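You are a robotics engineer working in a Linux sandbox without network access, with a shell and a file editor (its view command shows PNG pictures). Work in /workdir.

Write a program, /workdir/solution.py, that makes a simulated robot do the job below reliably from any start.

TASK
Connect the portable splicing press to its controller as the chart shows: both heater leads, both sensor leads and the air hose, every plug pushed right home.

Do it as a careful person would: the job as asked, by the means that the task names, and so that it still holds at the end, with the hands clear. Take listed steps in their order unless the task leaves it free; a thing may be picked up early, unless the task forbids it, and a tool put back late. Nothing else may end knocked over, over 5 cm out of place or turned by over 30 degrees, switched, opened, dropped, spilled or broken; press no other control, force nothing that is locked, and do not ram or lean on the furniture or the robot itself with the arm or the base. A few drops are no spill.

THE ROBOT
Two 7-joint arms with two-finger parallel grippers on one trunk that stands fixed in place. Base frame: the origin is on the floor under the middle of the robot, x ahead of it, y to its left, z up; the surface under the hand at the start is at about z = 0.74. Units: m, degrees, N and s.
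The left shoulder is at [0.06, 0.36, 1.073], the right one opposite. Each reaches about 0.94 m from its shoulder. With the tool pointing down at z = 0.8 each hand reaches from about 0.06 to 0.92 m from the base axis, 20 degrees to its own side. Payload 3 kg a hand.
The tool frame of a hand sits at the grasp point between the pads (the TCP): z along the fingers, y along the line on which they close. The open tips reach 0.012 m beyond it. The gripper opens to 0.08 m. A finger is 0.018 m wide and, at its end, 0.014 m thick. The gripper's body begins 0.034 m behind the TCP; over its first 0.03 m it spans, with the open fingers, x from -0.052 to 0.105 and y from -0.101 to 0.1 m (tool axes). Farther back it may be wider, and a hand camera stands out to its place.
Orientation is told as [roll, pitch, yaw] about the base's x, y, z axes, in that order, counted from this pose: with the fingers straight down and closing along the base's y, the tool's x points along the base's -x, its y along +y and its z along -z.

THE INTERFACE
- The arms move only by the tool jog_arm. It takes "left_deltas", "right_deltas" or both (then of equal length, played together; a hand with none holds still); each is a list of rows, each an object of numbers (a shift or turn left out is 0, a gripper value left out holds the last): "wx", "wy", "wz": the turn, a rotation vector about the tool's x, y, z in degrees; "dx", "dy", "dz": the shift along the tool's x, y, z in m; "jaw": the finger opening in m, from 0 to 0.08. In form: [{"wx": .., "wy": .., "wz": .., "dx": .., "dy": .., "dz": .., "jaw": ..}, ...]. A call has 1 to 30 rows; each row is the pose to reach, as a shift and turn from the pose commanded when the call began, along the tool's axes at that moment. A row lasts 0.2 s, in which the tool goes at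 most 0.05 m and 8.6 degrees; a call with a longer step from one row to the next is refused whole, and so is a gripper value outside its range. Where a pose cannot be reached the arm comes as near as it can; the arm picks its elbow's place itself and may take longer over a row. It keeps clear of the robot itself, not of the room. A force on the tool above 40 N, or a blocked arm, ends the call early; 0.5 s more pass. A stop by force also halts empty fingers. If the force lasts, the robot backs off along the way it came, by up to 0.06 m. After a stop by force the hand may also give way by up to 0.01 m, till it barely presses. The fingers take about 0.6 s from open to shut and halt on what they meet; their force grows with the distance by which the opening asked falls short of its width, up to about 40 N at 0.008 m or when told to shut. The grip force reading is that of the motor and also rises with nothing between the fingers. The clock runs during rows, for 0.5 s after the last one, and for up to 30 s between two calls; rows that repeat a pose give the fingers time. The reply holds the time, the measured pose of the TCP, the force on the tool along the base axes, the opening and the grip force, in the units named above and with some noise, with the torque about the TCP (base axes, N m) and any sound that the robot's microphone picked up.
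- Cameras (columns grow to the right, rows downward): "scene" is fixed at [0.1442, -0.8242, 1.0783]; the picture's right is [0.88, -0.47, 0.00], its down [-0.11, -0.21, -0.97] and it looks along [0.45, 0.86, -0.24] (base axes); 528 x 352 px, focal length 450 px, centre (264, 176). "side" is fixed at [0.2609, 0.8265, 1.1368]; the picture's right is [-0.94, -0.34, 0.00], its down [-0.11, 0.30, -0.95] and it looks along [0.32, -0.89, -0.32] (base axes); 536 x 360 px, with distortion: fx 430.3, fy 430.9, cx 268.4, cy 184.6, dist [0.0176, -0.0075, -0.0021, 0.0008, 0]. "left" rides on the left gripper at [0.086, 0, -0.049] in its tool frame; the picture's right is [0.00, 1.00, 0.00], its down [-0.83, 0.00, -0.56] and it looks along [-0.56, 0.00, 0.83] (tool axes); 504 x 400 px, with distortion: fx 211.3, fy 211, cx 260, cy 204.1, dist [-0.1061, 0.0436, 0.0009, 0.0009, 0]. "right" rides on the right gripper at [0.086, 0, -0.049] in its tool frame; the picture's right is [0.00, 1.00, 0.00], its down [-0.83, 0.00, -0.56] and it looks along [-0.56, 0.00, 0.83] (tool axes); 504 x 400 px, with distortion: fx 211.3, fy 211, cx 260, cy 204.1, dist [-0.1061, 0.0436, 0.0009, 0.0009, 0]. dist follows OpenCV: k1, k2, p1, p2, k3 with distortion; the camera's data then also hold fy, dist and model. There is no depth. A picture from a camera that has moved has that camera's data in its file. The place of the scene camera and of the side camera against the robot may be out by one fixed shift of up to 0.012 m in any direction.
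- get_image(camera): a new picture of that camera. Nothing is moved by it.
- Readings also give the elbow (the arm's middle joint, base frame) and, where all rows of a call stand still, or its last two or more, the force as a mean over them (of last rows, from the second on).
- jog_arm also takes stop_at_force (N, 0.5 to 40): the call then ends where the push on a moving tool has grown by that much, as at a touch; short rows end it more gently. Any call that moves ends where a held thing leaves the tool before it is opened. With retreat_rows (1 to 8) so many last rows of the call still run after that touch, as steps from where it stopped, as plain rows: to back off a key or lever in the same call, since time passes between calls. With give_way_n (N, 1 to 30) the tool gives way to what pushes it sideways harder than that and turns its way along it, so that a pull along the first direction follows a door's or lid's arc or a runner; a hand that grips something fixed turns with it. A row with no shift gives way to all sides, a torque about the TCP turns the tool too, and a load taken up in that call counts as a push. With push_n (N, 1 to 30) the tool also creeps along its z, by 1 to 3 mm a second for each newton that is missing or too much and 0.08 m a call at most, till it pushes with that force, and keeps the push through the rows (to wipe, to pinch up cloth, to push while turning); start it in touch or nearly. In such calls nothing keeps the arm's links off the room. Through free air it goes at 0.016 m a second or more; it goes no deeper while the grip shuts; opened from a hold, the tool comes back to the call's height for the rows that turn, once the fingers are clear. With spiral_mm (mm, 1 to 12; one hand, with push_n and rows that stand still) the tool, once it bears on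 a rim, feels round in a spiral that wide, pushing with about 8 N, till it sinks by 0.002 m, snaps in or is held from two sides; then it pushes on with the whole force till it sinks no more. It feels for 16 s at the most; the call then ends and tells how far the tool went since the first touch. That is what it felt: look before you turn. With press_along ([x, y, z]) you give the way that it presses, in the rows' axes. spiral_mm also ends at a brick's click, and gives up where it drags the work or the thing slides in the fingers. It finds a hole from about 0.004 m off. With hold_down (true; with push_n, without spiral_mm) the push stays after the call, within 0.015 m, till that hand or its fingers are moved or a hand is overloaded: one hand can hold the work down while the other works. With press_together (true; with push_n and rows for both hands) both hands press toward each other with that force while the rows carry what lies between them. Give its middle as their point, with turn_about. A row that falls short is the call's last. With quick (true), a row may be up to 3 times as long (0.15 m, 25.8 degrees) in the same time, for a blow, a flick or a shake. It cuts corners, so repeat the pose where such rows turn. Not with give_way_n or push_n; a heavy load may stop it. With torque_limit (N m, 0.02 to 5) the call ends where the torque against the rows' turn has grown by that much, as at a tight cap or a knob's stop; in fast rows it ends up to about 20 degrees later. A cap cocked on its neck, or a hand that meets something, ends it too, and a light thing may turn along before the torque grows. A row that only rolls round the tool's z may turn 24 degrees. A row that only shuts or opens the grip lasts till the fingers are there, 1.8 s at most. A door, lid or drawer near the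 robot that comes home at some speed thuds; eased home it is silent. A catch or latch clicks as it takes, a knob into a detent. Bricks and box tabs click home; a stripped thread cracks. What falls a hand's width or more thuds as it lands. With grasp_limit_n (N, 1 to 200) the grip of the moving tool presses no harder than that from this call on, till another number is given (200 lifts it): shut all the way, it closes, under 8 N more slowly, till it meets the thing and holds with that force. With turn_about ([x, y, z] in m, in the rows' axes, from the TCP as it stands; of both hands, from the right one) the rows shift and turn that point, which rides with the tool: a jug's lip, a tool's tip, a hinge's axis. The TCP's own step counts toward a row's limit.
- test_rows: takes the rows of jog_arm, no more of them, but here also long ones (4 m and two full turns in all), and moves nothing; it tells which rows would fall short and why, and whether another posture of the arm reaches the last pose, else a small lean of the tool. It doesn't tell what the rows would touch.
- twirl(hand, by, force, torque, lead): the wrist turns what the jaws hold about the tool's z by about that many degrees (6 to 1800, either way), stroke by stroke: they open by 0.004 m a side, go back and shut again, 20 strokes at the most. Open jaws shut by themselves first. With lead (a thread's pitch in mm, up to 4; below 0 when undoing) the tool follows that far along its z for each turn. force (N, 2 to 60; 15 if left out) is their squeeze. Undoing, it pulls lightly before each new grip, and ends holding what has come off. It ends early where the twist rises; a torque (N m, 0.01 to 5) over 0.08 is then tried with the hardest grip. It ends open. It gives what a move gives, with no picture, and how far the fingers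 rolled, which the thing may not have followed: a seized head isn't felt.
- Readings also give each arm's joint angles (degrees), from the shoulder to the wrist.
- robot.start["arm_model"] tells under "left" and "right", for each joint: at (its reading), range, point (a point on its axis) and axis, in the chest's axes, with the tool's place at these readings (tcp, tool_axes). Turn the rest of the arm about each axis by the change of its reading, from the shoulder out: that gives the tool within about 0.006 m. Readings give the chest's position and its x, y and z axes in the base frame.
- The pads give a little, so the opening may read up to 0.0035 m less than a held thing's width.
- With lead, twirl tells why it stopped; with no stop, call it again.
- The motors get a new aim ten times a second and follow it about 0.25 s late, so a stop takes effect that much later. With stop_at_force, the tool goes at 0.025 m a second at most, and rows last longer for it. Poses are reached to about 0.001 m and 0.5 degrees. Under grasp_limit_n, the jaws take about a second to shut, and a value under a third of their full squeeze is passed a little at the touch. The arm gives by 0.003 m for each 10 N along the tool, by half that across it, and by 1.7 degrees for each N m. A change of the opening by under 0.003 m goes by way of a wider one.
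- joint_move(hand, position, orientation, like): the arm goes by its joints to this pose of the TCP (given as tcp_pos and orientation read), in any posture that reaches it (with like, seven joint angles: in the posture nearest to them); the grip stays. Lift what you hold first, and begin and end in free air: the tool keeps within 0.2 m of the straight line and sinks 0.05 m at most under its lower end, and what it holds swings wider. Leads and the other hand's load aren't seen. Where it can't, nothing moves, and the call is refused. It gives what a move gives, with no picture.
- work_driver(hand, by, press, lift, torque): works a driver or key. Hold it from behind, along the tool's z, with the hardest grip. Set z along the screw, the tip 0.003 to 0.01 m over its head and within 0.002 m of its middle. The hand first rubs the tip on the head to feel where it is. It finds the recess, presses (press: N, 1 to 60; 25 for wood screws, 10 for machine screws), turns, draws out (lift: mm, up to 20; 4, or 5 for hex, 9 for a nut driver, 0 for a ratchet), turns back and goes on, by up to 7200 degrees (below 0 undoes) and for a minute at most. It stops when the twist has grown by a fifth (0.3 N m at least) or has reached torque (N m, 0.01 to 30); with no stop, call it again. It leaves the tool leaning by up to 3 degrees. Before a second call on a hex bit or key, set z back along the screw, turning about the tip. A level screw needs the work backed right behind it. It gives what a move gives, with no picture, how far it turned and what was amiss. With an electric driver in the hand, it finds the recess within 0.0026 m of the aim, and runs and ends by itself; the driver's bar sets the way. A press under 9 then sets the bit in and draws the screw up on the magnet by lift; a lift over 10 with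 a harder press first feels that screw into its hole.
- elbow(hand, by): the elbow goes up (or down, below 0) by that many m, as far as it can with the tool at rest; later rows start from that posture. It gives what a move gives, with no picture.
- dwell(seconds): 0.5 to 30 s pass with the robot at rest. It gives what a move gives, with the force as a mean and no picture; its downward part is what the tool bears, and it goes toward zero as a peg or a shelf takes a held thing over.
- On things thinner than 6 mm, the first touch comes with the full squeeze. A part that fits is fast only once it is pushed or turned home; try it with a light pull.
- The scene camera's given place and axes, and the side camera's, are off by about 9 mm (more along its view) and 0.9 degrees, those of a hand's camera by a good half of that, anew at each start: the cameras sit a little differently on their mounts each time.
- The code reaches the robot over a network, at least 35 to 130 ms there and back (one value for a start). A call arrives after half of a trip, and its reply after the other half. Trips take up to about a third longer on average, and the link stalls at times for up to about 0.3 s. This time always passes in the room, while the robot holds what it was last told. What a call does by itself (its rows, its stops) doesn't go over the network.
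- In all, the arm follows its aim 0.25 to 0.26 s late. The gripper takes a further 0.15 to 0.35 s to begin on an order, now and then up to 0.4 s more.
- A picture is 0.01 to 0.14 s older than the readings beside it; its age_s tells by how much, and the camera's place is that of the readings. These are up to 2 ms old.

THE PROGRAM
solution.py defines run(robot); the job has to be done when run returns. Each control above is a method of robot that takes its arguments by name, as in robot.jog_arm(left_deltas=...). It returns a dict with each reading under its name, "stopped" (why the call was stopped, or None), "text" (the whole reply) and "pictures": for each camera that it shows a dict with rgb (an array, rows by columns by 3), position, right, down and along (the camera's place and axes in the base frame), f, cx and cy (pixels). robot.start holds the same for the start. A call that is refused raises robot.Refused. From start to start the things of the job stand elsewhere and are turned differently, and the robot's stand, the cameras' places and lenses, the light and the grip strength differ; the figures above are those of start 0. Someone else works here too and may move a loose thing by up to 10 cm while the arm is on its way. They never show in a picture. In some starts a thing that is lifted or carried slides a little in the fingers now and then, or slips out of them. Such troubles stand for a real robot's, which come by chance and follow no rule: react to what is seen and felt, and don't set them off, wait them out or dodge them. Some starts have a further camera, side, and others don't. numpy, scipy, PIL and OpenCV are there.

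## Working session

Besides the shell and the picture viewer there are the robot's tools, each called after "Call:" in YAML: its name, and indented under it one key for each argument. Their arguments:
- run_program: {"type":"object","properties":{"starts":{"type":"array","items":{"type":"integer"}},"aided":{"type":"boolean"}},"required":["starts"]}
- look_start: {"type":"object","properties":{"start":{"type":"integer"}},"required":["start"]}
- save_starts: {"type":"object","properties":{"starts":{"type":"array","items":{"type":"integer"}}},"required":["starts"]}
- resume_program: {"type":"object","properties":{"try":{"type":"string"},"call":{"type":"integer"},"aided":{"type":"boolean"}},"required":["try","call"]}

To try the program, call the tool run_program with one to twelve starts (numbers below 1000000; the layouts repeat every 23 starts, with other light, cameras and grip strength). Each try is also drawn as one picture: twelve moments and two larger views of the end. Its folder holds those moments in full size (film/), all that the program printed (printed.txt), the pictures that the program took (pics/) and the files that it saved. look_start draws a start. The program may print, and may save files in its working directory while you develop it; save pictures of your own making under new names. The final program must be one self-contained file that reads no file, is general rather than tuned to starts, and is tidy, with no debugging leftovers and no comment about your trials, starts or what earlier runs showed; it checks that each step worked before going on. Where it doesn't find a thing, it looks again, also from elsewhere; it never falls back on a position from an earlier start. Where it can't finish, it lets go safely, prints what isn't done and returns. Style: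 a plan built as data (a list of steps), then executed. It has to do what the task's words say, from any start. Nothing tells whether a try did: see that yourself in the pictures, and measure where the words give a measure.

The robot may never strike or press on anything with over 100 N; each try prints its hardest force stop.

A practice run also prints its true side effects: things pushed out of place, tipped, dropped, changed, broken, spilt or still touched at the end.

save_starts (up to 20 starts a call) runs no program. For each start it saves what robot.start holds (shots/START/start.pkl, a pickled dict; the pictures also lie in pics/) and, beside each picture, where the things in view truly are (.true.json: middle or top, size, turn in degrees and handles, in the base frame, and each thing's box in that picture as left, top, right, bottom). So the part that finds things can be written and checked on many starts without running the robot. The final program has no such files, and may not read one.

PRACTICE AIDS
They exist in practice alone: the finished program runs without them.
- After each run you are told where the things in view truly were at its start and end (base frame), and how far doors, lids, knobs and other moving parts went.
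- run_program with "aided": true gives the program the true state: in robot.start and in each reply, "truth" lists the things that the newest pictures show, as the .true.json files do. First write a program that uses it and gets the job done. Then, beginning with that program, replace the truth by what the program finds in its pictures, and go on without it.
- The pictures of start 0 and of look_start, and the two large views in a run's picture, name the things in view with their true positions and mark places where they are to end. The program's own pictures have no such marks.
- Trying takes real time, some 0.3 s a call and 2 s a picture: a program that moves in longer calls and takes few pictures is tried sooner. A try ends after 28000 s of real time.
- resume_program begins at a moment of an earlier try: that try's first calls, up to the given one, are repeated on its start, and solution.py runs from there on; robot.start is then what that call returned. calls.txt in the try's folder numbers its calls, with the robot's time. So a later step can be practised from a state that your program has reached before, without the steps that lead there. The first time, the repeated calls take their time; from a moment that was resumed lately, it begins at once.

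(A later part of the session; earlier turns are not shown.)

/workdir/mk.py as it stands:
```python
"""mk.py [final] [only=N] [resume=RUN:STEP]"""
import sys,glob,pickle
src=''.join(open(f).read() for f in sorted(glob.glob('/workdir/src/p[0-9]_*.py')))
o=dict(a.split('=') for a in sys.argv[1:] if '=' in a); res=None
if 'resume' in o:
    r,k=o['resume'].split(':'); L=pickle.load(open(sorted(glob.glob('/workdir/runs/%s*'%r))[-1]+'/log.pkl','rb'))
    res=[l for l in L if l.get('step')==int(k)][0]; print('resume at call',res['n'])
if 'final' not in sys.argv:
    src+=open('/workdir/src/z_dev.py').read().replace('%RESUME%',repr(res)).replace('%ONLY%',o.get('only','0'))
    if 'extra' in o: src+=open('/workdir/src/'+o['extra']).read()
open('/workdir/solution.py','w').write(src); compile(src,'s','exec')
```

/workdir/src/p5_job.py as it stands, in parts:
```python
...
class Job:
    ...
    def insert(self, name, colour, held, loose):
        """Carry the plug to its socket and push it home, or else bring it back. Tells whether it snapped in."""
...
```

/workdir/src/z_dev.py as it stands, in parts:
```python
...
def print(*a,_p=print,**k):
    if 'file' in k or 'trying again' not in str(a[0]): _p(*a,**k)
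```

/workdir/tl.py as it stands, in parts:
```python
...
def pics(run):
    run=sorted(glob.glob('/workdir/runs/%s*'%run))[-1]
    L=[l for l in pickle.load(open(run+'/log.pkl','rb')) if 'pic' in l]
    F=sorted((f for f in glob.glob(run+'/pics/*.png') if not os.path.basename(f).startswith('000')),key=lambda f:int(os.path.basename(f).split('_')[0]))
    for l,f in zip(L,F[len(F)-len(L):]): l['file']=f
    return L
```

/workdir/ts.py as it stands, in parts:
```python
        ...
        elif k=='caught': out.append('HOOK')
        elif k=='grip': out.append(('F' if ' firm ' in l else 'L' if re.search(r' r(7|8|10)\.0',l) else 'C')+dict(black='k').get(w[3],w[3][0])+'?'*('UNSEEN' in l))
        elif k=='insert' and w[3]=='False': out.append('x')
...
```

View /workdir/v/a.png

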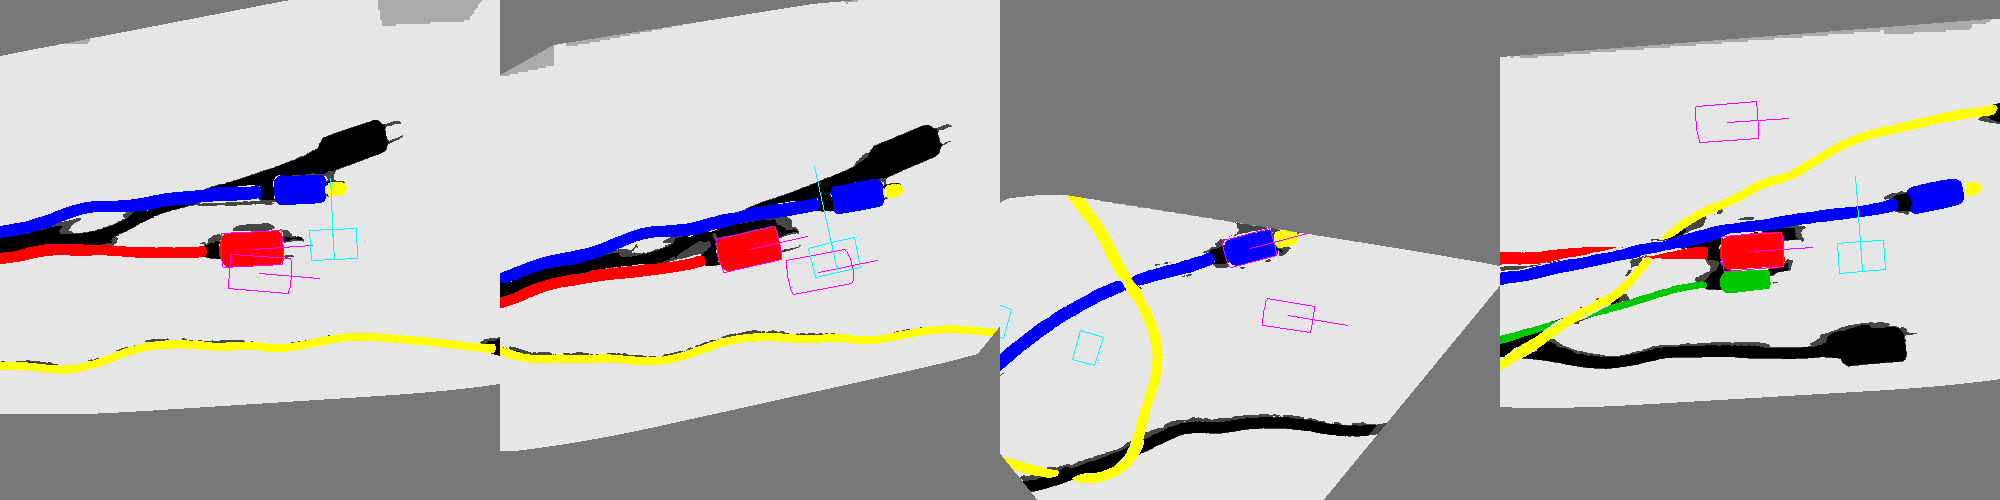

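```bash
cd /workdir && sed -i "s/elif k=='grip': out.append(('F' if/elif k=='SLIPOUT': out.append('SLIP')\n        elif k=='grip': out.append(('R' if 'RAKE' in l else 'S' if 'SWEEP' in l else 'F' if/" ts.py && python mk.py && rm -rf src_v23 && cp -r src src_v23
```

```text
(no output)
```

Call:
run_program:
  starts: [44,50,85,70,72,74,75,78,79,81,82,84]
  aided: true

```text
start 44: the program ran to its end; ended at 1265 s after 619 calls; force stops 2, the hardest at 40 N; side effects: none; picture: runs/023_start44/film.png
truly, at the start (base frame, m): red heater lead middle [0.586, 0.12, 0.746]; red heater plug middle [0.578, 0.416, 0.75], turned 1.0 degrees; red heater plug middle [0.585, -0.176, 0.75], turned -179.0 degrees; black heater lead middle [0.496, 0.123, 0.744]; black heater plug middle [0.503, 0.419, 0.75], turned -1.0 degrees; black heater plug middle [0.489, -0.174, 0.75], turned 179.0 degrees; blue air hose middle [0.652, 0.028, 0.744]; blue air plug middle [0.647, 0.322, 0.748], turned -179.0 degrees; blue air plug middle [0.657, -0.265, 0.748], turned -179.0 degrees; green sensor lead middle [0.438, 0.067, 0.743]; green sensor plug middle [0.442, 0.36, 0.747], turned -1.0 degrees; green sensor plug middle [0.434, -0.227, 0.747], turned 179.0 degrees; yellow sensor lead middle [0.586, 0.126, 0.743]; yellow sensor plug middle [0.625, 0.417, 0.747], turned -7.0 degrees; yellow sensor plug middle [0.549, -0.165, 0.747], turned 173.0 degrees; portable splicing press middle [0.768, 0.258, 0.824], turned -102.0 degrees
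truly, at the end (base frame, m): red heater lead middle [0.631, 0.217, 0.832]; red heater plug middle [0.714, 0.376, 0.839], turned -85.0 degrees; red heater plug middle [0.716, 0.027, 0.818], turned 161.0 degrees; black heater lead middle [0.646, 0.165, 0.829]; black heater plug middle [0.705, 0.327, 0.785], turned -91.0 degrees; black heater plug middle [0.719, -0.025, 0.818], turned -133.0 degrees; blue air hose middle [0.665, 0.099, 0.863]; blue air plug middle [0.697, 0.273, 0.88], turned -94.0 degrees; blue air plug middle [0.721, -0.077, 0.815], turned 127.0 degrees; green sensor lead middle [0.636, 0.06, 0.822]; green sensor plug middle [0.686, 0.219, 0.84], turned -99.0 degrees; green sensor plug middle [0.724, -0.129, 0.815], turned 149.0 degrees; yellow sensor lead middle [0.649, 0.035, 0.815]; yellow sensor plug middle [0.675, 0.17, 0.785], turned -99.0 degrees; yellow sensor plug middle [0.726, -0.181, 0.815], turned -74.0 degrees
seated 10 pops 0 real 1995

start 50: the program ran to its end; ended at 1014 s after 653 calls; force stops 1, the hardest at 40 N; side effects: none; picture: runs/023_start50/film.png
truly, at the start (base frame, m): red heater lead middle [0.708, 0.141, 0.746]; red heater plug middle [0.698, 0.435, 0.75], turned -1.0 degrees; red heater plug middle [0.672, -0.147, 0.75], turned 163.0 degrees; black heater lead middle [0.585, 0.086, 0.745]; black heater plug middle [0.605, 0.381, 0.75], turned -5.0 degrees; black heater plug middle [0.595, -0.21, 0.75], turned -171.0 degrees; blue air hose middle [0.721, -0.002, 0.747]; blue air plug middle [0.712, 0.29, 0.748], turned -170.0 degrees; blue air plug middle [0.684, -0.291, 0.748], turned -13.0 degrees; green sensor lead middle [0.597, 0.195, 0.743]; green sensor plug middle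 [0.575, 0.483, 0.747], turned -176.0 degrees; green sensor plug middle [0.62, -0.093, 0.747], turned -8.0 degrees; yellow sensor lead middle [0.673, 0.023, 0.743]; yellow sensor plug middle [0.621, 0.308, 0.747], turned 5.0 degrees; yellow sensor plug middle [0.731, -0.261, 0.747], turned 178.0 degrees; press controller middle [0.841, -0.092, 0.806], turned -86.0 degrees
truly, at the end (base frame, m): red heater lead middle [0.715, 0.19, 0.813]; red heater plug middle [0.772, 0.357, 0.84], turned -97.0 degrees; red heater plug middle [0.811, 0.01, 0.818], turned 101.0 degrees; black heater lead middle [0.72, 0.133, 0.83]; black heater plug middle [0.765, 0.308, 0.785], turned -95.0 degrees; black heater plug middle [0.815, -0.041, 0.818], turned 171.0 degrees; blue air hose middle [0.745, 0.105, 0.828]; blue air plug middle [0.761, 0.253, 0.88], turned -89.0 degrees; blue air plug middle [0.758, -0.106, 0.774], turned 170.0 degrees; green sensor lead middle [0.591, 0.148, 0.767]; green sensor plug middle [0.754, 0.198, 0.84], turned -97.0 degrees; green sensor plug middle [0.591, -0.092, 0.747], turned -173.0 degrees; yellow sensor lead middle [0.732, 0.021, 0.79]; yellow sensor plug middle [0.748, 0.149, 0.785], turned 81.0 degrees; yellow sensor plug middle [0.759, -0.233, 0.747], turned 3.0 degrees; portable splicing press middle [0.833, 0.244, 0.824], turned -97.0 degrees
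FAILED 11 the blue plug would not go into the controller
seated 7 pops 0 real 1538

start 85: the program ran to its end; ended at 1403 s after 691 calls; force stops 0; side effects: none; picture: runs/023_start85/film.png
truly, at the start (base frame, m): red heater lead middle [0.617, 0.055, 0.747]; red heater plug middle [0.627, 0.351, 0.75], turned -2.0 degrees; red heater plug middle [0.569, -0.235, 0.75], turned 162.0 degrees; black heater lead middle [0.595, -0.074, 0.745]; black heater plug middle [0.547, 0.219, 0.75], turned -171.0 degrees; black heater plug middle [0.64, -0.367, 0.75], turned 6.0 degrees; blue air hose middle [0.73, -0.123, 0.744]; blue air plug middle [0.669, 0.164, 0.748], turned -168.0 degrees; blue air plug middle [0.791, -0.41, 0.748], turned -168.0 degrees; green sensor lead middle [0.481, 0.039, 0.743]; green sensor plug middle [0.48, 0.332, 0.747], turned 0.0 degrees; green sensor plug middle [0.482, -0.255, 0.747], turned -180.0 degrees; yellow sensor lead middle [0.589, -0.074, 0.743]; yellow sensor plug middle [0.584, 0.219, 0.747], turned 1.0 degrees; yellow sensor plug middle [0.593, -0.368, 0.747], turned -179.0 degrees; portable splicing press middle [0.818, 0.196, 0.824], turned -78.0 degrees
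truly, at the end (base frame, m): red heater lead middle [0.686, 0.108, 0.813]; red heater plug middle [0.722, 0.283, 0.84], turned -72.0 degrees; red heater plug middle [0.812, -0.022, 0.818], turned 156.0 degrees; black heater lead middle [0.699, 0.064, 0.8]; black heater plug middle [0.732, 0.234, 0.785], turned -53.0 degrees; black heater plug middle [0.804, -0.073, 0.819], turned -174.0 degrees; blue air hose middle [0.692, 0.034, 0.822]; blue air plug middle [0.747, 0.181, 0.88], turned -75.0 degrees; blue air plug middle [0.796, -0.124, 0.815], turned 98.0 degrees; green sensor lead middle [0.69, -0.006, 0.808]; green sensor plug middle [0.758, 0.128, 0.84], turned -76.0 degrees; green sensor plug middle [0.788, -0.176, 0.815], turned 153.0 degrees; yellow sensor lead middle [0.707, -0.03, 0.804]; yellow sensor plug middle [0.769, 0.079, 0.785], turned 78.0 degrees; yellow sensor plug middle [0.779, -0.227, 0.815], turned -173.0 degrees
seated 10 pops 0 real 2269

start 70: the program ran to its end; ended at 1152 s after 557 calls; force stops 1, the hardest at 40 N; side effects: none; picture: runs/023_start70/film.png
truly, at the start (base frame, m): red heater lead middle [0.527, 0.011, 0.744]; red heater plug middle [0.518, 0.307, 0.75], turned 2.0 degrees; red heater plug middle [0.536, -0.285, 0.75], turned -178.0 degrees; black heater lead middle [0.445, -0.042, 0.745]; black heater plug middle [0.454, 0.254, 0.75], turned 180.0 degrees; black heater plug middle [0.467, -0.337, 0.75], turned 9.0 degrees; blue air hose middle [0.562, -0.082, 0.744]; blue air plug middle [0.556, 0.212, 0.748], turned -179.0 degrees; blue air plug middle [0.569, -0.375, 0.748], turned -179.0 degrees; green sensor lead middle [0.378, -0.114, 0.743]; green sensor plug middle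 [0.373, 0.179, 0.747], turned 1.0 degrees; green sensor plug middle [0.383, -0.408, 0.747], turned -179.0 degrees; yellow sensor lead middle [0.458, -0.207, 0.743]; yellow sensor plug middle [0.49, 0.082, 0.747], turned -4.0 degrees; yellow sensor plug middle [0.429, -0.498, 0.747], turned 176.0 degrees; portable splicing press middle [0.707, 0.109, 0.824], turned -100.0 degrees
truly, at the end (base frame, m): red heater lead middle [0.596, 0.058, 0.82]; red heater plug middle [0.651, 0.225, 0.84], turned -95.0 degrees; red heater plug middle [0.718, -0.105, 0.818], turned 172.0 degrees; black heater lead middle [0.613, 0.017, 0.807]; black heater plug middle [0.642, 0.176, 0.785], turned 75.0 degrees; black heater plug middle [0.713, -0.157, 0.818], turned 149.0 degrees; blue air hose middle [0.624, -0.025, 0.829]; blue air plug middle [0.636, 0.122, 0.879], turned 75.0 degrees; blue air plug middle [0.709, -0.209, 0.815], turned 103.0 degrees; green sensor lead middle [0.607, -0.085, 0.799]; green sensor plug middle [0.626, 0.068, 0.84], turned 55.0 degrees; green sensor plug middle [0.705, -0.261, 0.815], turned 98.0 degrees; yellow sensor lead middle [0.664, -0.134, 0.851]; yellow sensor plug middle [0.617, 0.019, 0.785], turned -98.0 degrees; yellow sensor plug middle [0.7, -0.312, 0.815], turned -17.0 degrees
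seated 10 pops 0 real 1779

start 72: the program ran to its end; ended at 1813 s after 879 calls; force stops 0; side effects: none; picture: runs/023_start72/film.png
truly, at the start (base frame, m): red heater lead middle [0.609, 0.083, 0.744]; red heater plug middle [0.653, 0.376, 0.75], turned -9.0 degrees; red heater plug middle [0.564, -0.21, 0.75], turned 171.0 degrees; black heater lead middle [0.539, 0.078, 0.744]; black heater plug middle [0.578, 0.371, 0.75], turned -8.0 degrees; black heater plug middle [0.502, -0.217, 0.75], turned 173.0 degrees; blue air hose middle [0.755, -0.105, 0.744]; blue air plug middle [0.69, 0.181, 0.748], turned -167.0 degrees; blue air plug middle [0.82, -0.391, 0.748], turned -167.0 degrees; green sensor lead middle [0.466, 0.024, 0.743]; green sensor plug middle [0.495, 0.316, 0.747], turned -6.0 degrees; green sensor plug middle [0.436, -0.268, 0.747], turned 174.0 degrees; yellow sensor lead middle [0.505, -0.113, 0.745]; yellow sensor plug middle [0.659, 0.112, 0.747], turned 124.0 degrees; yellow sensor plug middle [0.437, -0.393, 0.747], turned -12.0 degrees; portable splicing press middle [0.788, 0.172, 0.824], turned -92.0 degrees
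truly, at the end (base frame, m): red heater lead middle [0.635, 0.124, 0.807]; red heater plug middle [0.715, 0.28, 0.839], turned -85.0 degrees; red heater plug middle [0.713, -0.044, 0.818], turned 140.0 degrees; black heater lead middle [0.644, 0.075, 0.812]; black heater plug middle [0.715, 0.23, 0.785], turned -83.0 degrees; black heater plug middle [0.718, -0.096, 0.818], turned 174.0 degrees; blue air hose middle [0.668, 0.026, 0.847]; blue air plug middle [0.715, 0.175, 0.88], turned -87.0 degrees; blue air plug middle [0.722, -0.148, 0.815], turned 111.0 degrees; green sensor lead middle [0.639, -0.029, 0.793]; green sensor plug middle [0.713, 0.12, 0.84], turned 85.0 degrees; green sensor plug middle [0.727, -0.2, 0.815], turned -160.0 degrees; yellow sensor lead middle [0.646, -0.06, 0.795]; yellow sensor plug middle [0.711, 0.07, 0.785], turned -92.0 degrees; yellow sensor plug middle [0.732, -0.251, 0.815], turned 166.0 degrees
seated 10 pops 0 real 2839

start 74: the program ran to its end; ended at 975 s after 464 calls; force stops 0; side effects: none; picture: runs/023_start74/film.png
truly, at the start (base frame, m): red heater lead middle [0.584, 0.138, 0.744]; red heater plug middle [0.584, 0.435, 0.75], turned 0.0 degrees; red heater plug middle [0.583, -0.158, 0.75], turned 180.0 degrees; black heater lead middle [0.504, 0.142, 0.744]; black heater plug middle [0.504, 0.439, 0.75], turned 0.0 degrees; black heater plug middle [0.503, -0.155, 0.75], turned 180.0 degrees; blue air hose middle [0.628, -0.025, 0.744]; blue air plug middle [0.611, 0.268, 0.748], turned -177.0 degrees; blue air plug middle [0.644, -0.318, 0.748], turned -177.0 degrees; green sensor lead middle [0.465, -0.016, 0.743]; green sensor plug middle [0.443, 0.276, 0.747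], turned 4.0 degrees; green sensor plug middle [0.487, -0.309, 0.747], turned -176.0 degrees; yellow sensor lead middle [0.529, 0.06, 0.743]; yellow sensor plug middle [0.518, 0.353, 0.747], turned 2.0 degrees; yellow sensor plug middle [0.539, -0.234, 0.747], turned -178.0 degrees; portable splicing press middle [0.759, 0.261, 0.824], turned -82.0 degrees
truly, at the end (base frame, m): red heater lead middle [0.64, 0.179, 0.813]; red heater plug middle [0.67, 0.355, 0.84], turned -79.0 degrees; red heater plug middle [0.767, 0.03, 0.818], turned 161.0 degrees; black heater lead middle [0.667, 0.134, 0.826]; black heater plug middle [0.677, 0.305, 0.785], turned -75.0 degrees; black heater plug middle [0.755, -0.021, 0.818], turned -178.0 degrees; blue air hose middle [0.658, 0.104, 0.825]; blue air plug middle [0.687, 0.251, 0.88], turned -64.0 degrees; blue air plug middle [0.743, -0.071, 0.815], turned 98.0 degrees; green sensor lead middle [0.694, 0.062, 0.84]; green sensor plug middle [0.695, 0.197, 0.84], turned 85.0 degrees; green sensor plug middle [0.73, -0.122, 0.815], turned 113.0 degrees; yellow sensor lead middle [0.646, 0.003, 0.79]; yellow sensor plug middle [0.701, 0.148, 0.785], turned 96.0 degrees; yellow sensor plug middle [0.718, -0.172, 0.815], turned 157.0 degrees
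seated 10 pops 0 real 1513

start 75: the program ran to its end; ended at 797 s after 381 calls; force stops 0; side effects: none; picture: runs/023_start75/film.png
truly, at the start (base frame, m): red heater lead middle [0.627, 0.051, 0.745]; red heater plug middle [0.628, 0.347, 0.75], turned -180.0 degrees; red heater plug middle [0.63, -0.246, 0.75], turned 1.0 degrees; black heater lead middle [0.533, 0.055, 0.746]; black heater plug middle [0.512, 0.35, 0.75], turned -177.0 degrees; black heater plug middle [0.604, -0.23, 0.75], turned 20.0 degrees; blue air hose middle [0.68, -0.065, 0.744]; blue air plug middle [0.656, 0.228, 0.748], turned -175.0 degrees; blue air plug middle [0.704, -0.357, 0.748], turned -176.0 degrees; green sensor lead middle [0.489, -0.015, 0.743]; green sensor plug middle [0.489, 0.279, 0.747], turned 0.0 degrees; green sensor plug middle [0.488, -0.308, 0.747], turned 180.0 degrees; yellow sensor lead middle [0.556, -0.044, 0.743]; yellow sensor plug middle [0.584, 0.248, 0.747], turned -5.0 degrees; yellow sensor plug middle [0.527, -0.336, 0.747], turned 0.0 degrees; press controller middle [0.811, -0.196, 0.806], turned -86.0 degrees
truly, at the end (base frame, m): red heater lead middle [0.67, 0.065, 0.819]; red heater plug middle [0.727, 0.244, 0.84], turned -84.0 degrees; red heater plug middle [0.782, -0.093, 0.818], turned 164.0 degrees; black heater lead middle [0.684, 0.025, 0.82]; black heater plug middle [0.728, 0.194, 0.785], turned 79.0 degrees; black heater plug middle [0.785, -0.146, 0.818], turned -132.0 degrees; blue air hose middle [0.686, -0.007, 0.838]; blue air plug middle [0.732, 0.14, 0.88], turned -76.0 degrees; blue air plug middle [0.789, -0.197, 0.815], turned 160.0 degrees; green sensor lead middle [0.697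, -0.081, 0.807]; green sensor plug middle [0.733, 0.085, 0.84], turned -85.0 degrees; green sensor plug middle [0.792, -0.249, 0.815], turned 169.0 degrees; yellow sensor lead middle [0.697, -0.096, 0.807]; yellow sensor plug middle [0.734, 0.035, 0.785], turned -80.0 degrees; yellow sensor plug middle [0.795, -0.301, 0.815], turned -75.0 degrees
seated 10 pops 0 real 1326

start 78: the program ran to its end; ended at 993 s after 508 calls; force stops 1, the hardest at 40 N; side effects: sp press is still touched; picture: runs/023_start78/film.png
truly, at the start (base frame, m): red heater lead middle [0.671, 0.007, 0.744]; red heater plug middle [0.651, 0.303, 0.75], turned 4.0 degrees; red heater plug middle [0.692, -0.289, 0.75], turned -176.0 degrees; black heater lead middle [0.588, 0.019, 0.744]; black heater plug middle [0.56, 0.315, 0.75], turned 6.0 degrees; black heater plug middle [0.615, -0.276, 0.75], turned -175.0 degrees; blue air hose middle [0.742, -0.001, 0.744]; blue air plug middle [0.725, 0.292, 0.748], turned -177.0 degrees; blue air plug middle [0.759, -0.294, 0.748], turned -177.0 degrees; green sensor lead middle [0.558, -0.148, 0.743]; green sensor plug middle [0.541, 0.144, 0.747], turned 9.0 degrees; green sensor plug middle [0.556, -0.441, 0.747], turned 179.0 degrees; yellow sensor lead middle [0.649, -0.077, 0.743]; yellow sensor plug middle [0.62, 0.215, 0.747], turned 6.0 degrees; yellow sensor plug middle [0.676, -0.369, 0.747], turned -175.0 degrees; portable splicing press middle [0.819, 0.102, 0.824], turned -91.0 degrees
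truly, at the end (base frame, m): red heater lead middle [0.734, 0.033, 0.808]; red heater plug middle [0.745, 0.208, 0.84], turned -84.0 degrees; red heater plug middle [0.865, -0.124, 0.818], turned 172.0 degrees; black heater lead middle [0.743, -0.015, 0.828]; black heater plug middle [0.744, 0.158, 0.785], turned -88.0 degrees; black heater plug middle [0.858, -0.175, 0.818], turned 159.0 degrees; blue air hose middle [0.657, 0.059, 0.786]; blue air plug middle [0.746, 0.104, 0.88], turned -85.0 degrees; blue air plug middle [0.684, -0.156, 0.748], turned 165.0 degrees; green sensor lead middle [0.592, -0.141, 0.767]; green sensor plug middle [0.745, 0.048, 0.84], turned -89.0 degrees; green sensor plug middle [0.554, -0.42, 0.747], turned -176.0 degrees; yellow sensor lead middle [0.627, -0.161, 0.75]; yellow sensor plug middle [0.744, -0.001, 0.785], turned -89.0 degrees; yellow sensor plug middle [0.682, -0.422, 0.747], turned -177.0 degrees; press controller middle [0.873, -0.231, 0.806], turned -98.0 degrees
FAILED 11 the blue plug would not go into the controller
seated 7 pops 0 real 1425

start 79: the program ran to its end; ended at 733 s after 357 calls; force stops 0; side effects: none; picture: runs/023_start79/film.png
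truly, at the start (base frame, m): red heater lead middle [0.639, 0.081, 0.744]; red heater plug middle [0.642, 0.378, 0.75], turned -1.0 degrees; red heater plug middle [0.636, -0.215, 0.75], turned 179.0 degrees; black heater lead middle [0.557, 0.077, 0.744]; black heater plug middle [0.557, 0.373, 0.75], turned 0.0 degrees; black heater plug middle [0.556, -0.22, 0.75], turned 180.0 degrees; blue air hose middle [0.696, 0.072, 0.744]; blue air plug middle [0.712, 0.365, 0.748], turned 177.0 degrees; blue air plug middle [0.68, -0.221, 0.748], turned 177.0 degrees; green sensor lead middle [0.501, 0.073, 0.743]; green sensor plug middle [0.514, 0.366, 0.747], turned -2.0 degrees; green sensor plug middle [0.488, -0.22, 0.747], turned 177.0 degrees; yellow sensor lead middle [0.595, 0.088, 0.743]; yellow sensor plug middle [0.601, 0.381, 0.747], turned -1.0 degrees; yellow sensor plug middle [0.59, -0.206, 0.747], turned 179.0 degrees; press controller middle [0.797, -0.07, 0.806], turned -96.0 degrees
truly, at the end (base frame, m): red heater lead middle [0.702, 0.198, 0.812]; red heater plug middle [0.757, 0.355, 0.84], turned -82.0 degrees; red heater plug middle [0.786, 0.036, 0.818], turned 141.0 degrees; black heater lead middle [0.712, 0.141, 0.809]; black heater plug middle [0.761, 0.305, 0.785], turned -80.0 degrees; black heater plug middle [0.78, -0.015, 0.818], turned 162.0 degrees; blue air hose middle [0.702, 0.114, 0.825]; blue air plug middle [0.768, 0.251, 0.88], turned 89.0 degrees; blue air plug middle [0.775, -0.067, 0.815], turned 130.0 degrees; green sensor lead middle [0.704, 0.052, 0.803]; green sensor plug middle [0.772, 0.196, 0.84], turned -80.0 degrees; green sensor plug middle [0.77, -0.119, 0.815], turned 159.0 degrees; yellow sensor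 lead middle [0.696, 0.029, 0.796]; yellow sensor plug middle [0.776, 0.146, 0.785], turned -86.0 degrees; yellow sensor plug middle [0.765, -0.171, 0.815], turned 135.0 degrees
seated 10 pops 0 real 1228

start 81: the program ran to its end; ended at 1234 s after 592 calls; force stops 0; side effects: none; picture: runs/023_start81/film.png
truly, at the start (base frame, m): red heater lead middle [0.612, 0.122, 0.744]; red heater plug middle [0.616, 0.418, 0.75], turned 179.0 degrees; red heater plug middle [0.607, -0.175, 0.75], turned 179.0 degrees; black heater lead middle [0.446, 0.059, 0.744]; black heater plug middle [0.451, 0.355, 0.75], turned -1.0 degrees; black heater plug middle [0.44, -0.237, 0.75], turned 179.0 degrees; blue air hose middle [0.512, -0.082, 0.745]; blue air plug middle [0.567, 0.207, 0.748], turned 175.0 degrees; blue air plug middle [0.448, -0.369, 0.748], turned -11.0 degrees; green sensor lead middle [0.536, 0.052, 0.744]; green sensor plug middle [0.505, 0.341, 0.747], turned 3.0 degrees; green sensor plug middle [0.544, -0.238, 0.747], turned -179.0 degrees; yellow sensor lead middle [0.53, -0.032, 0.743]; yellow sensor plug middle [0.478, 0.251, 0.747], turned -169.0 degrees; yellow sensor plug middle [0.583, -0.314, 0.747], turned -1.0 degrees; portable splicing press middle [0.686, 0.168, 0.824], turned -85.0 degrees
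truly, at the end (base frame, m): red heater lead middle [0.574, 0.09, 0.821]; red heater plug middle [0.602, 0.266, 0.84], turned -80.0 degrees; red heater plug middle [0.707, -0.061, 0.818], turned 172.0 degrees; black heater lead middle [0.591, 0.044, 0.839]; black heater plug middle [0.606, 0.216, 0.785], turned -81.0 degrees; black heater plug middle [0.711, -0.112, 0.819], turned -157.0 degrees; blue air hose middle [0.595, 0.005, 0.833]; blue air plug middle [0.613, 0.161, 0.879], turned -32.0 degrees; blue air plug middle [0.715, -0.164, 0.815], turned 141.0 degrees; green sensor lead middle [0.611, -0.047, 0.802]; green sensor plug middle [0.618, 0.107, 0.84], turned -82.0 degrees; green sensor plug middle [0.72, -0.217, 0.815], turned 145.0 degrees; yellow sensor lead middle [0.602, -0.089, 0.804]; yellow sensor plug middle [0.623, 0.057, 0.785], turned -86.0 degrees; yellow sensor plug middle [0.724, -0.268, 0.815], turned -165.0 degrees
seated 10 pops 0 real 1888

start 82: the program ran to its end; ended at 900 s after 454 calls; force stops 1, the hardest at 40 N; side effects: none; picture: runs/023_start82/film.png
truly, at the start (base frame, m): red heater lead middle [0.731, 0.153, 0.746]; red heater plug middle [0.774, 0.447, 0.75], turned -9.0 degrees; red heater plug middle [0.674, -0.138, 0.75], turned 167.0 degrees; black heater lead middle [0.637, 0.106, 0.744]; black heater plug middle [0.659, 0.401, 0.75], turned -4.0 degrees; black heater plug middle [0.615, -0.19, 0.75], turned 176.0 degrees; blue air hose middle [0.724, 0.072, 0.744]; blue air plug middle [0.724, 0.361, 0.748], turned 163.0 degrees; blue air plug middle [0.732, -0.218, 0.748], turned -7.0 degrees; green sensor lead middle [0.555, 0.118, 0.743]; green sensor plug middle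 [0.571, 0.411, 0.747], turned -3.0 degrees; green sensor plug middle [0.538, -0.175, 0.747], turned 177.0 degrees; yellow sensor lead middle [0.598, -0.012, 0.743]; yellow sensor plug middle [0.621, 0.281, 0.747], turned -4.0 degrees; yellow sensor plug middle [0.575, -0.304, 0.747], turned 176.0 degrees; portable splicing press middle [0.83, 0.198, 0.824], turned -87.0 degrees
truly, at the end (base frame, m): red heater lead middle [0.713, 0.117, 0.815]; red heater plug middle [0.749, 0.298, 0.84], turned -83.0 degrees; red heater plug middle [0.822, -0.057, 0.818], turned 146.0 degrees; black heater lead middle [0.73, 0.065, 0.826]; black heater plug middle [0.751, 0.249, 0.785], turned 58.0 degrees; black heater plug middle [0.819, -0.108, 0.818], turned 172.0 degrees; blue air hose middle [0.729, 0.025, 0.843]; blue air plug middle [0.757, 0.194, 0.88], turned -19.0 degrees; blue air plug middle [0.817, -0.16, 0.815], turned 127.0 degrees; green sensor lead middle [0.737, -0.031, 0.806]; green sensor plug middle [0.76, 0.139, 0.84], turned -78.0 degrees; green sensor plug middle [0.814, -0.213, 0.815], turned 143.0 degrees; yellow sensor lead middle [0.719, -0.07, 0.799]; yellow sensor plug middle [0.763, 0.089, 0.785], turned -94.0 degrees; yellow sensor plug middle [0.812, -0.264, 0.815], turned 165.0 degrees
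seated 10 pops 0 real 1364

start 84: the program ran to its end; ended at 1084 s after 549 calls; force stops 1, the hardest at 40 N; side effects: none; picture: runs/023_start84/film.png
truly, at the start (base frame, m): red heater lead middle [0.583, 0.105, 0.744]; red heater plug middle [0.592, 0.402, 0.75], turned -2.0 degrees; red heater plug middle [0.574, -0.191, 0.75], turned 178.0 degrees; black heater lead middle [0.505, 0.117, 0.745]; black heater plug middle [0.515, 0.413, 0.75], turned 179.0 degrees; black heater plug middle [0.512, -0.18, 0.75], turned 3.0 degrees; blue air hose middle [0.676, -0.037, 0.744]; blue air plug middle [0.614, 0.25, 0.748], turned -168.0 degrees; blue air plug middle [0.736, -0.324, 0.75], turned 75.0 degrees; green sensor lead middle [0.532, -0.069, 0.743]; green sensor plug middle [0.519, 0.222, 0.747], turned -6.0 degrees; green sensor plug middle [0.548, -0.36, 0.747], turned -177.0 degrees; yellow sensor lead middle [0.54, 0.024, 0.744]; yellow sensor plug middle [0.539, 0.316, 0.747], turned -178.0 degrees; yellow sensor plug middle [0.53, -0.267, 0.747], turned -3.0 degrees; press controller middle [0.748, -0.136, 0.806], turned -94.0 degrees
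truly, at the end (base frame, m): red heater lead middle [0.625, 0.138, 0.816]; red heater plug middle [0.677, 0.322, 0.84], turned -84.0 degrees; red heater plug middle [0.735, -0.03, 0.818], turned 164.0 degrees; black heater lead middle [0.639, 0.096, 0.809]; black heater plug middle [0.679, 0.273, 0.785], turned -80.0 degrees; black heater plug middle [0.731, -0.082, 0.818], turned -176.0 degrees; blue air hose middle [0.653, 0.052, 0.835]; blue air plug middle [0.684, 0.218, 0.879], turned -76.0 degrees; blue air plug middle [0.727, -0.134, 0.815], turned 110.0 degrees; green sensor lead middle [0.66, -0.028, 0.81]; green sensor plug middle [0.687, 0.163, 0.84], turned 79.0 degrees; green sensor plug middle [0.722, -0.186, 0.815], turned -172.0 degrees; yellow sensor lead middle [0.671, -0.027, 0.822]; yellow sensor plug middle [0.689, 0.113, 0.785], turned 91.0 degrees; yellow sensor plug middle [0.719, -0.238, 0.815], turned 160.0 degrees
seated 10 pops 0 real 1688
```

```bash
cd /workdir && python ts.py 023 600
```

```text
44 Py Pg |79:Pk Lb Fk |129:Pb Lb Fb Pr |211:Cr !short Sr Sr Rb Sr Sr 40N@292 Sr* Rb Sr Cr !down Sr 40N@418 Lr Fr Ck |492:Cb Lb Fb Cg |565:Cy Ly Fy
50 |28:Py Sy Fy Pg |92:Pk Rb Lb Sk Fk |172:Pb Sb Fb Pr |237:Cr Sr Sr Fr Ck |319:Cb !close_look* MOVED MOVED !close_look Cb? 40N@502 !miss Lb !miss !lost* MOVED MOVED !lost* FAILED
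70 |26:Py Sy Fy Pg Pk |116:Pb Sb Lb Fb Pr |207:Cr Sr 40N@222 Fr Ck |276:Cb Sb Fb |322:Cg Fg !short Cg? !miss Cg? Fg !short Cg? !miss Fg Cy
72 HOOK Rb HOOK Lb HOOK Lb Py Pg Pk |209:Pb Fb !miss Fb Pr |283:Cr !short Sr Fr Ck |355:Cb Lb Fb |404:Cg Sg Fg x Fg x Fg !short Cg? Cg? !miss Cg? Fg x Fg !short Cg? !miss Cg !miss Cg !miss Cg Lg Fg Cy
74 |28:Py Sy Fy Pg |98:Pk Cb !down Cb Fk Pb Pr |224:Cr Sr Fr |263:Ck Sk Fk |308:Cb Lb Fb |357:Cg Lg Lg Fg Cy
75 Py |54:Pg Sg Fg Pk |125:Pb Lb Fb Pr |200:Cr Sr Fr |244:Ck Lb Fk Cb Cg |343:Cy Fy !short
78 Py Pg Pk |109:Pb Lb Fb Pr |186:Cr Sr Fr |232:Ck Rb Sk Fk |293:Cb Lb Lb Fb !met Fb !met Fb !met Fb !met Fb !met Fb !met Fb !met Fb !met Fb !met Fb !met Fb !met Fb 40N@493 !met Fb !met FAILED
79 Py Pg Pk |109:Pb Lb Fb Pr |190:Cr Lb Fr Ck Cb Cg Cy
81 |26:Py Sy Rb Fy Pg Pk |139:Pb Lb Fb |196:Pr Lr Fr Cr |271:Ck Ck !down Sk Fk Cb |353:Cg !met SLIP !met Sg Fg !short Cg? !miss Fg !short Cg? !miss Cg? Fg Cy
82 |28:Py Sy 40N@44 Sy Fy Pg |109:Pk Lk Fk |155:Pb Lb Fb |204:Pr Lr Fr |257:Cr !room !short Lb Fr Ck Cb Cg Cy
84 HOOK Lb |71:Py Sy Fy |115:Pg Sg Fg |159:Pk Lb Fk |211:Pb Lb Fb Pr |286:Cr !short Sr 40N@303 Fr |332:Ck Sk Fk |372:Cb Rb Sb* Lb Fb Cg Cy
85 HOOK Lb |73:Py Sy Cy !miss Cy Sy* Fy Pg Pk |255:Pb Lb Fb |321:Pr Lr Fr |375:Cr Sr Fr |416:Ck Rb Lb Ck Fk |501:Cb Cy !met Lb Sb Lb Fb Cg |633:Cy Ly Fy
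```

```bash
cd /workdir && cat tr.sh; ./tr.sh 023_start70 322 520 | cut -c1-210 | head -60
```

```text
#!/bin/bash
# tr.sh RUN [from_call] [to_call]
d=$(ls -d /workdir/runs/$1* | tail -1)
awk -v a=${2:-0} -v b=${3:-99999} '$1>=a && $1<=b' $d/trace.txt | grep -v -e 'test:' -e 'joints:' | grep -v "stop:.*\['snap'\]" | sed -E 's/ q \[.*//; s/stop: stopped in row [0-9]+ \([a-z]+ hand\): /stop: /; s/it sank and bears[^[]*/SANK /; s/the force on the tool changed[^[]*/touch /; s/off\(mm\) lat\/up\/in//; s/^ +//; s/ +/ /g; s/, /,/g' | cut -d' ' -f1,3- | cut -c1-150
322 STEP 12 connect controller green
340 grip green [0.381,-0.382] -96 firm r7.0 t2 face 84 skew 0 lean -39 jaw 27 cost 0.0 [(90,0)]
347 picked firm=True w 12.5 [10.0,0.1,20.7]
348 lifted up/lat/fwd [0.0,-0.0,-1.0] tilt 90
355 mouth up/lat/fwd [0.0,-1.0,-1.0] tilt 1
357 jam up/lat/fwd [0.0,0.0,-1.0] tilt 1
363 mouth up/lat/fwd [0.0,-0.0,-1.0] tilt 1
365 jam up/lat/fwd [0.0,-0.0,-1.0] tilt 1
367 TROUBLE travel the arm fell short of its goal
387 grip green [0.679,-0.203] -19 UNSEEN r2.2 t1 face -11 skew 8 lean 30 jaw 16 cost 4.4 []
390 stop: touch [] [0.6246,-0.1859,0.7586] [-0.8,0.8,2.2]
392 TROUBLE pick the fingers missed the green plug
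412 grip green [0.683,-0.226] -24 UNSEEN r2.2 t1 face -36 skew -12 lean 30 jaw 16 cost 5.5 []
419 picked firm=False w 2.6 [-85.4,-0.2,65.5]
426 laid [0.501,-0.123] face -110
436 grip green [0.55,-0.244] -45 PITCH -19 z4 firm r7.0 t6 face 135 skew 0 lean -20 jaw 27 cost 2.9 [(71,4)]
443 picked firm=True w 12.8 [11.4,-0.9,19.9]
444 lifted up/lat/fwd [-0.0,1.0,-2.0] tilt 71
451 mouth up/lat/fwd [-0.0,0.0,-1.0] tilt 1
453 jam up/lat/fwd [-0.0,2.0,-2.0] tilt 1
459 mouth up/lat/fwd [-0.0,1.0,-2.0] tilt 1
461 jam up/lat/fwd [-0.0,1.0,-2.0] tilt 1
463 TROUBLE travel the arm fell short of its goal
483 grip green [0.676,-0.196] -41 UNSEEN r2.2 t1 face -21 skew 20 lean 18 jaw 26 cost 6.9 []
491 TROUBLE pick the fingers missed the green plug
503 grip green [0.536,-0.236] -128 firm r7.0 t4 face 82 skew 30 lean -39 jaw 45 cost 2.1 [(90,0)]
511 picked firm=True w 12.6 [9.2,0.2,23.9]
512 lifted up/lat/fwd [1.0,0.0,4.0] tilt 91
519 mouth up/lat/fwd [0.0,-0.0,4.0] tilt 2
520 insert True [0.6,-0.1,-4.0] w 12.6
```

```bash
cd /workdir && ./tr.sh 023_start78 232 380 | cut -c1-230 | head -50
```

```text
232 STEP 10 connect controller black
241 grip blue [0.767,-0.176] -83 RAKE r8.0 t4 face -8 skew 75 lean 30 jaw 0 cost 4.3 [(90,0)]
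249 raked [0.737,-0.168,0.797]
258 grip black [0.614,-0.278] -64 SWEEP 26 r0.0 t1 face 26 skew -90 lean 0 jaw 0 cost 0.9 [(90,0)]
264 stop: touch [] [0.6521,-0.3139,0.7528] [-1.2,0.0,-0.1]
265 raked [0.652,-0.314,0.792]
274 grip black [0.614,-0.278] -65 firm r10.0 t5 face 115 skew 0 lean -39 jaw 28 cost 1.0 [(90,0)]
281 picked firm=True w 18.2 [11.3,1.0,22.0]
282 lifted up/lat/fwd [-0.0,-1.0,0.0] tilt 90
290 mouth up/lat/fwd [-0.0,-1.0,0.0] tilt 1
291 insert True [0.6,-0.3,-1.0] w 18.2
293 STEP 11 connect controller blue
303 grip blue [0.73,-0.179] -98 r8.0 t2 face 30 skew -52 lean 30 jaw 74 cost 3.7 [(90,0)]
310 picked firm=False w 28.0 [7.9,-10.5,4.5]
316 laid [0.62,-0.137] face 29
325 grip blue [0.713,-0.157] -97 r8.0 t2 face 53 skew -30 lean 30 jaw 46 cost 3.6 [(90,0)]
332 picked firm=False w 14.3 [13.3,0.1,2.7]
338 laid [0.622,-0.138] face 82
347 grip blue [0.684,-0.153] -105 firm r8.0 t3 face 85 skew 10 lean -39 jaw 34 cost 0.5 [(90,0)]
349 stop: touch [] [0.676,-0.1463,0.7895] [-1.2,-2.5,1.0]
349 TROUBLE travel the hand met something on its way
351 stop: touch [] [0.6712,-0.1457,0.8153] [-0.4,-1.5,1.0]
361 grip blue [0.685,-0.153] -105 firm r8.0 t5 face 85 skew 10 lean -39 jaw 34 cost 0.9 [(90,0)]
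363 stop: touch [] [0.6731,-0.1468,0.7908] [0.0,0.2,0.5]
363 TROUBLE travel the hand met something on its way
374 grip blue [0.685,-0.153] -105 firm r8.0 t3 face 85 skew 10 lean -39 jaw 34 cost 2.1 [(90,0)]
376 stop: touch [] [0.6831,-0.1486,0.7846] [0.3,0.0,0.3]
376 TROUBLE travel the hand met something on its way
```

```bash
cd /workdir && awk '$1>=347 && $1<=367' runs/023_start70/trace.txt | cut -c1-330; cat sh.py; sed -n '349,350p;363p' runs/023_start78/calls.txt | cut -c1-400
```

```text
 347  712.8   picked firm=True w 12.5 [10.0, 0.1, 20.7]
 348  712.8    lifted up/lat/fwd [0.0, -0.0, -1.0] tilt 90
 355  733.5    mouth up/lat/fwd [0.0, -1.0, -1.0] tilt 1
 357  746.2    jam up/lat/fwd [0.0, 0.0, -1.0] tilt 1
 363  751.1    mouth up/lat/fwd [0.0, -0.0, -1.0] tilt 1
 365  763.8    jam up/lat/fwd [0.0, -0.0, -1.0] tilt 1
 367  766.4   TROUBLE travel the arm fell short of its goal
"""sh.py RUN [call...]  : shows the hand pictures nearest after these calls"""
import sys
from tl import *
ims=[]
for a in sys.argv[1:]:
    if '_' in a: L=pics(a); continue
    l=next(l for l in L if l['n']>=int(a)); im=cv2.imread(l['file'])[::-1,::-1,::-1].copy()[30:]
    cv2.putText(im,'%d %s %s'%(l['n'],l['hand'][0],l['tag']),(5,im.shape[0]-8),0,0.6,(255,0,255),2); ims.append(im)
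save('a',grid(ims,4 if len(ims)>6 else 3 if len(ims)>4 else 2))
349 713.8 s jog_arm
350 715.1 s jog_arm
363 738.9 s jog_arm
```

```bash
cd /workdir && python sh.py 023_start70 355 357 365 372 023_start78 347 358 && python - <<'E'
import sys; sys.path.insert(0,'/workdir')
from dev import *
for run,cs in(('023_start70',(355,357,363,365,451,453,519)),('023_start72',range(440,560)),('023_start81',range(380,470))):
  for l in tl.pics(run):
    if l['n'] in cs and l['tag'].split()[0] in('mouth','jam'): r=l['read']; print(run,l['n'],l['tag'],r['right_tcp_pos'],r['right_orientation'],r['right_joint angles'],r['right_ft_force'])
E
```

```text
023_start70 355 mouth green [0.6968, -0.2597, 0.8484] [0.5, -50.6, -5.4] [46.2, 45.7, -36.7, 128.3, 0.8, -32.9, 33.7] [-1.2, 0.2, 0.5]
023_start70 357 jam green [0.6968, -0.2595, 0.8438] [-0.4, -50.5, -4.8] [46.4, 46.6, -36.7, 128.0, 1.3, -32.9, 33.6] [0.9, -0.6, -0.2]
023_start70 363 mouth green [0.6965, -0.2601, 0.8472] [-0.5, -50.5, -4.1] [44.6, 45.1, -34.6, 128.3, 2.6, -32.9, 30.2] [0.4, -0.1, 0.7]
023_start70 365 jam green [0.6965, -0.2601, 0.8424] [-0.2, -50.5, -4.6] [44.3, 45.8, -34.3, 127.9, 2.9, -33.3, 30.5] [0.4, 1.7, -0.4]
023_start70 451 mouth green [0.6978, -0.2587, 0.8447] [-0.5, -50.7, -4.9] [48.9, 47.9, -39.8, 127.8, -1.1, -32.5, 37.7] [0.3, 0.0, -0.6]
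023_start70 453 jam green [0.6976, -0.2588, 0.8394] [-0.5, -50.7, -4.9] [48.7, 48.6, -39.5, 127.5, -0.8, -32.9, 37.9] [-0.5, 0.9, -0.8]
023_start70 519 mouth green [0.6924, -0.2612, 0.8415] [0.9, -50.9, -5.6] [-54.2, 59.8, 63.5, 121.7, -141.6, 46.1, 107.0] [0.4, 0.2, -0.3]
023_start72 443 mouth green [0.7174, -0.2008, 0.8415] [0.2, -50.8, 4.7] [31.6, 44.0, -16.5, 121.2, 7.3, -33.0, 12.1] [0.3, 0.1, -0.5]
023_start72 445 jam green [0.718, -0.2002, 0.8348] [-0.6, -50.6, 5.2] [32.0, 45.1, -16.7, 120.5, 7.8, -33.0, 11.9] [0.4, 0.2, 1.4]
023_start72 448 mouth green [0.7173, -0.2005, 0.842] [0.2, -50.8, 4.7] [35.8, 44.9, -22.1, 121.4, 2.6, -32.7, 19.2] [0.3, 0.8, -0.1]
023_start72 450 jam green [0.7172, -0.2004, 0.8375] [0.2, -50.8, 4.7] [35.7, 45.6, -21.9, 121.1, 2.7, -33.0, 19.3] [0.5, 0.8, 0.0]
023_start72 482 mouth green [0.7159, -0.1999, 0.8413] [0.4, -50.6, 4.5] [38.8, 45.7, -26.1, 121.6, -1.3, -32.6, 24.9] [0.1, 0.4, 0.2]
023_start72 484 jam green [0.716, -0.1997, 0.8375] [-0.4, -50.3, 5.1] [39.1, 46.3, -26.3, 121.4, -0.9, -32.4, 24.6] [-0.1, 1.2, -0.4]
023_start72 490 mouth green [0.7148, -0.2009, 0.8428] [0.3, -50.6, 4.6] [38.6, 45.3, -25.9, 121.9, -1.2, -32.6, 24.4] [0.8, -0.1, -0.3]
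023_start72 492 jam green [0.7151, -0.2004, 0.8383] [0.3, -50.5, 4.6] [38.5, 46.1, -25.7, 121.6, -1.0, -32.9, 24.5] [0.5, 0.5, -0.9]
023_start72 522 mouth green [0.7171, -0.201, 0.8419] [-0.6, -51.0, 5.4] [40.8, 46.7, -28.8, 121.5, -2.9, -32.9, 27.4] [1.4, -1.1, 0.4]
023_start72 524 jam green [0.7173, -0.2008, 0.8374] [-0.2, -50.5, 5.2] [40.2, 47.1, -28.3, 121.1, -3.3, -32.7, 27.7] [0.2, 0.2, -0.1]
023_start72 530 mouth green [0.7166, -0.2007, 0.8417] [-0.7, -50.9, 5.5] [38.8, 45.9, -26.0, 121.6, -0.3, -32.9, 23.4] [0.4, -0.1, -0.3]
023_start72 532 jam green [0.7166, -0.2009, 0.839] [-0.4, -50.6, 5.0] [38.7, 46.1, -25.8, 121.4, 0.0, -32.5, 23.6] [-0.2, -0.2, 0.1]
023_start81 394 mouth green [0.7138, -0.2182, 0.8527] [-0.2, -50.4, 4.7] [33.8, 42.2, -21.7, 123.7, 1.0, -32.5, 18.2] [-0.9, -0.6, -0.3]
023_start81 396 jam green [0.7138, -0.218, 0.8485] [-0.3, -50.4, 4.7] [33.7, 42.9, -21.6, 123.4, 1.0, -32.9, 18.3] [-0.2, -0.4, 0.3]
023_start81 402 mouth green [0.7144, -0.218, 0.8476] [-0.4, -50.4, 4.9] [35.0, 43.4, -23.4, 123.2, -0.6, -32.8, 20.7] [0.5, -1.0, 0.3]
023_start81 404 jam green [0.7144, -0.2177, 0.8436] [-0.4, -50.3, 4.9] [34.9, 44.1, -23.3, 122.9, -0.4, -33.1, 20.8] [-0.2, 0.3, 0.0]
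023_start81 460 mouth green [0.7118, -0.2174, 0.8497] [0.2, -50.5, 3.9] [36.7, 43.4, -25.1, 123.9, -1.2, -32.9, 22.8] [0.0, 0.0, 0.2]
023_start81 462 jam green [0.7119, -0.2171, 0.8454] [-0.1, -50.0, 4.1] [36.6, 43.8, -25.0, 123.5, -1.2, -32.6, 22.8] [-0.2, -0.1, 0.0]
023_start81 468 mouth green [0.7121, -0.2171, 0.8478] [-0.4, -50.5, 4.7] [36.6, 43.8, -25.0, 123.6, -1.1, -33.2, 22.3] [0.3, 0.7, -1.0]
```

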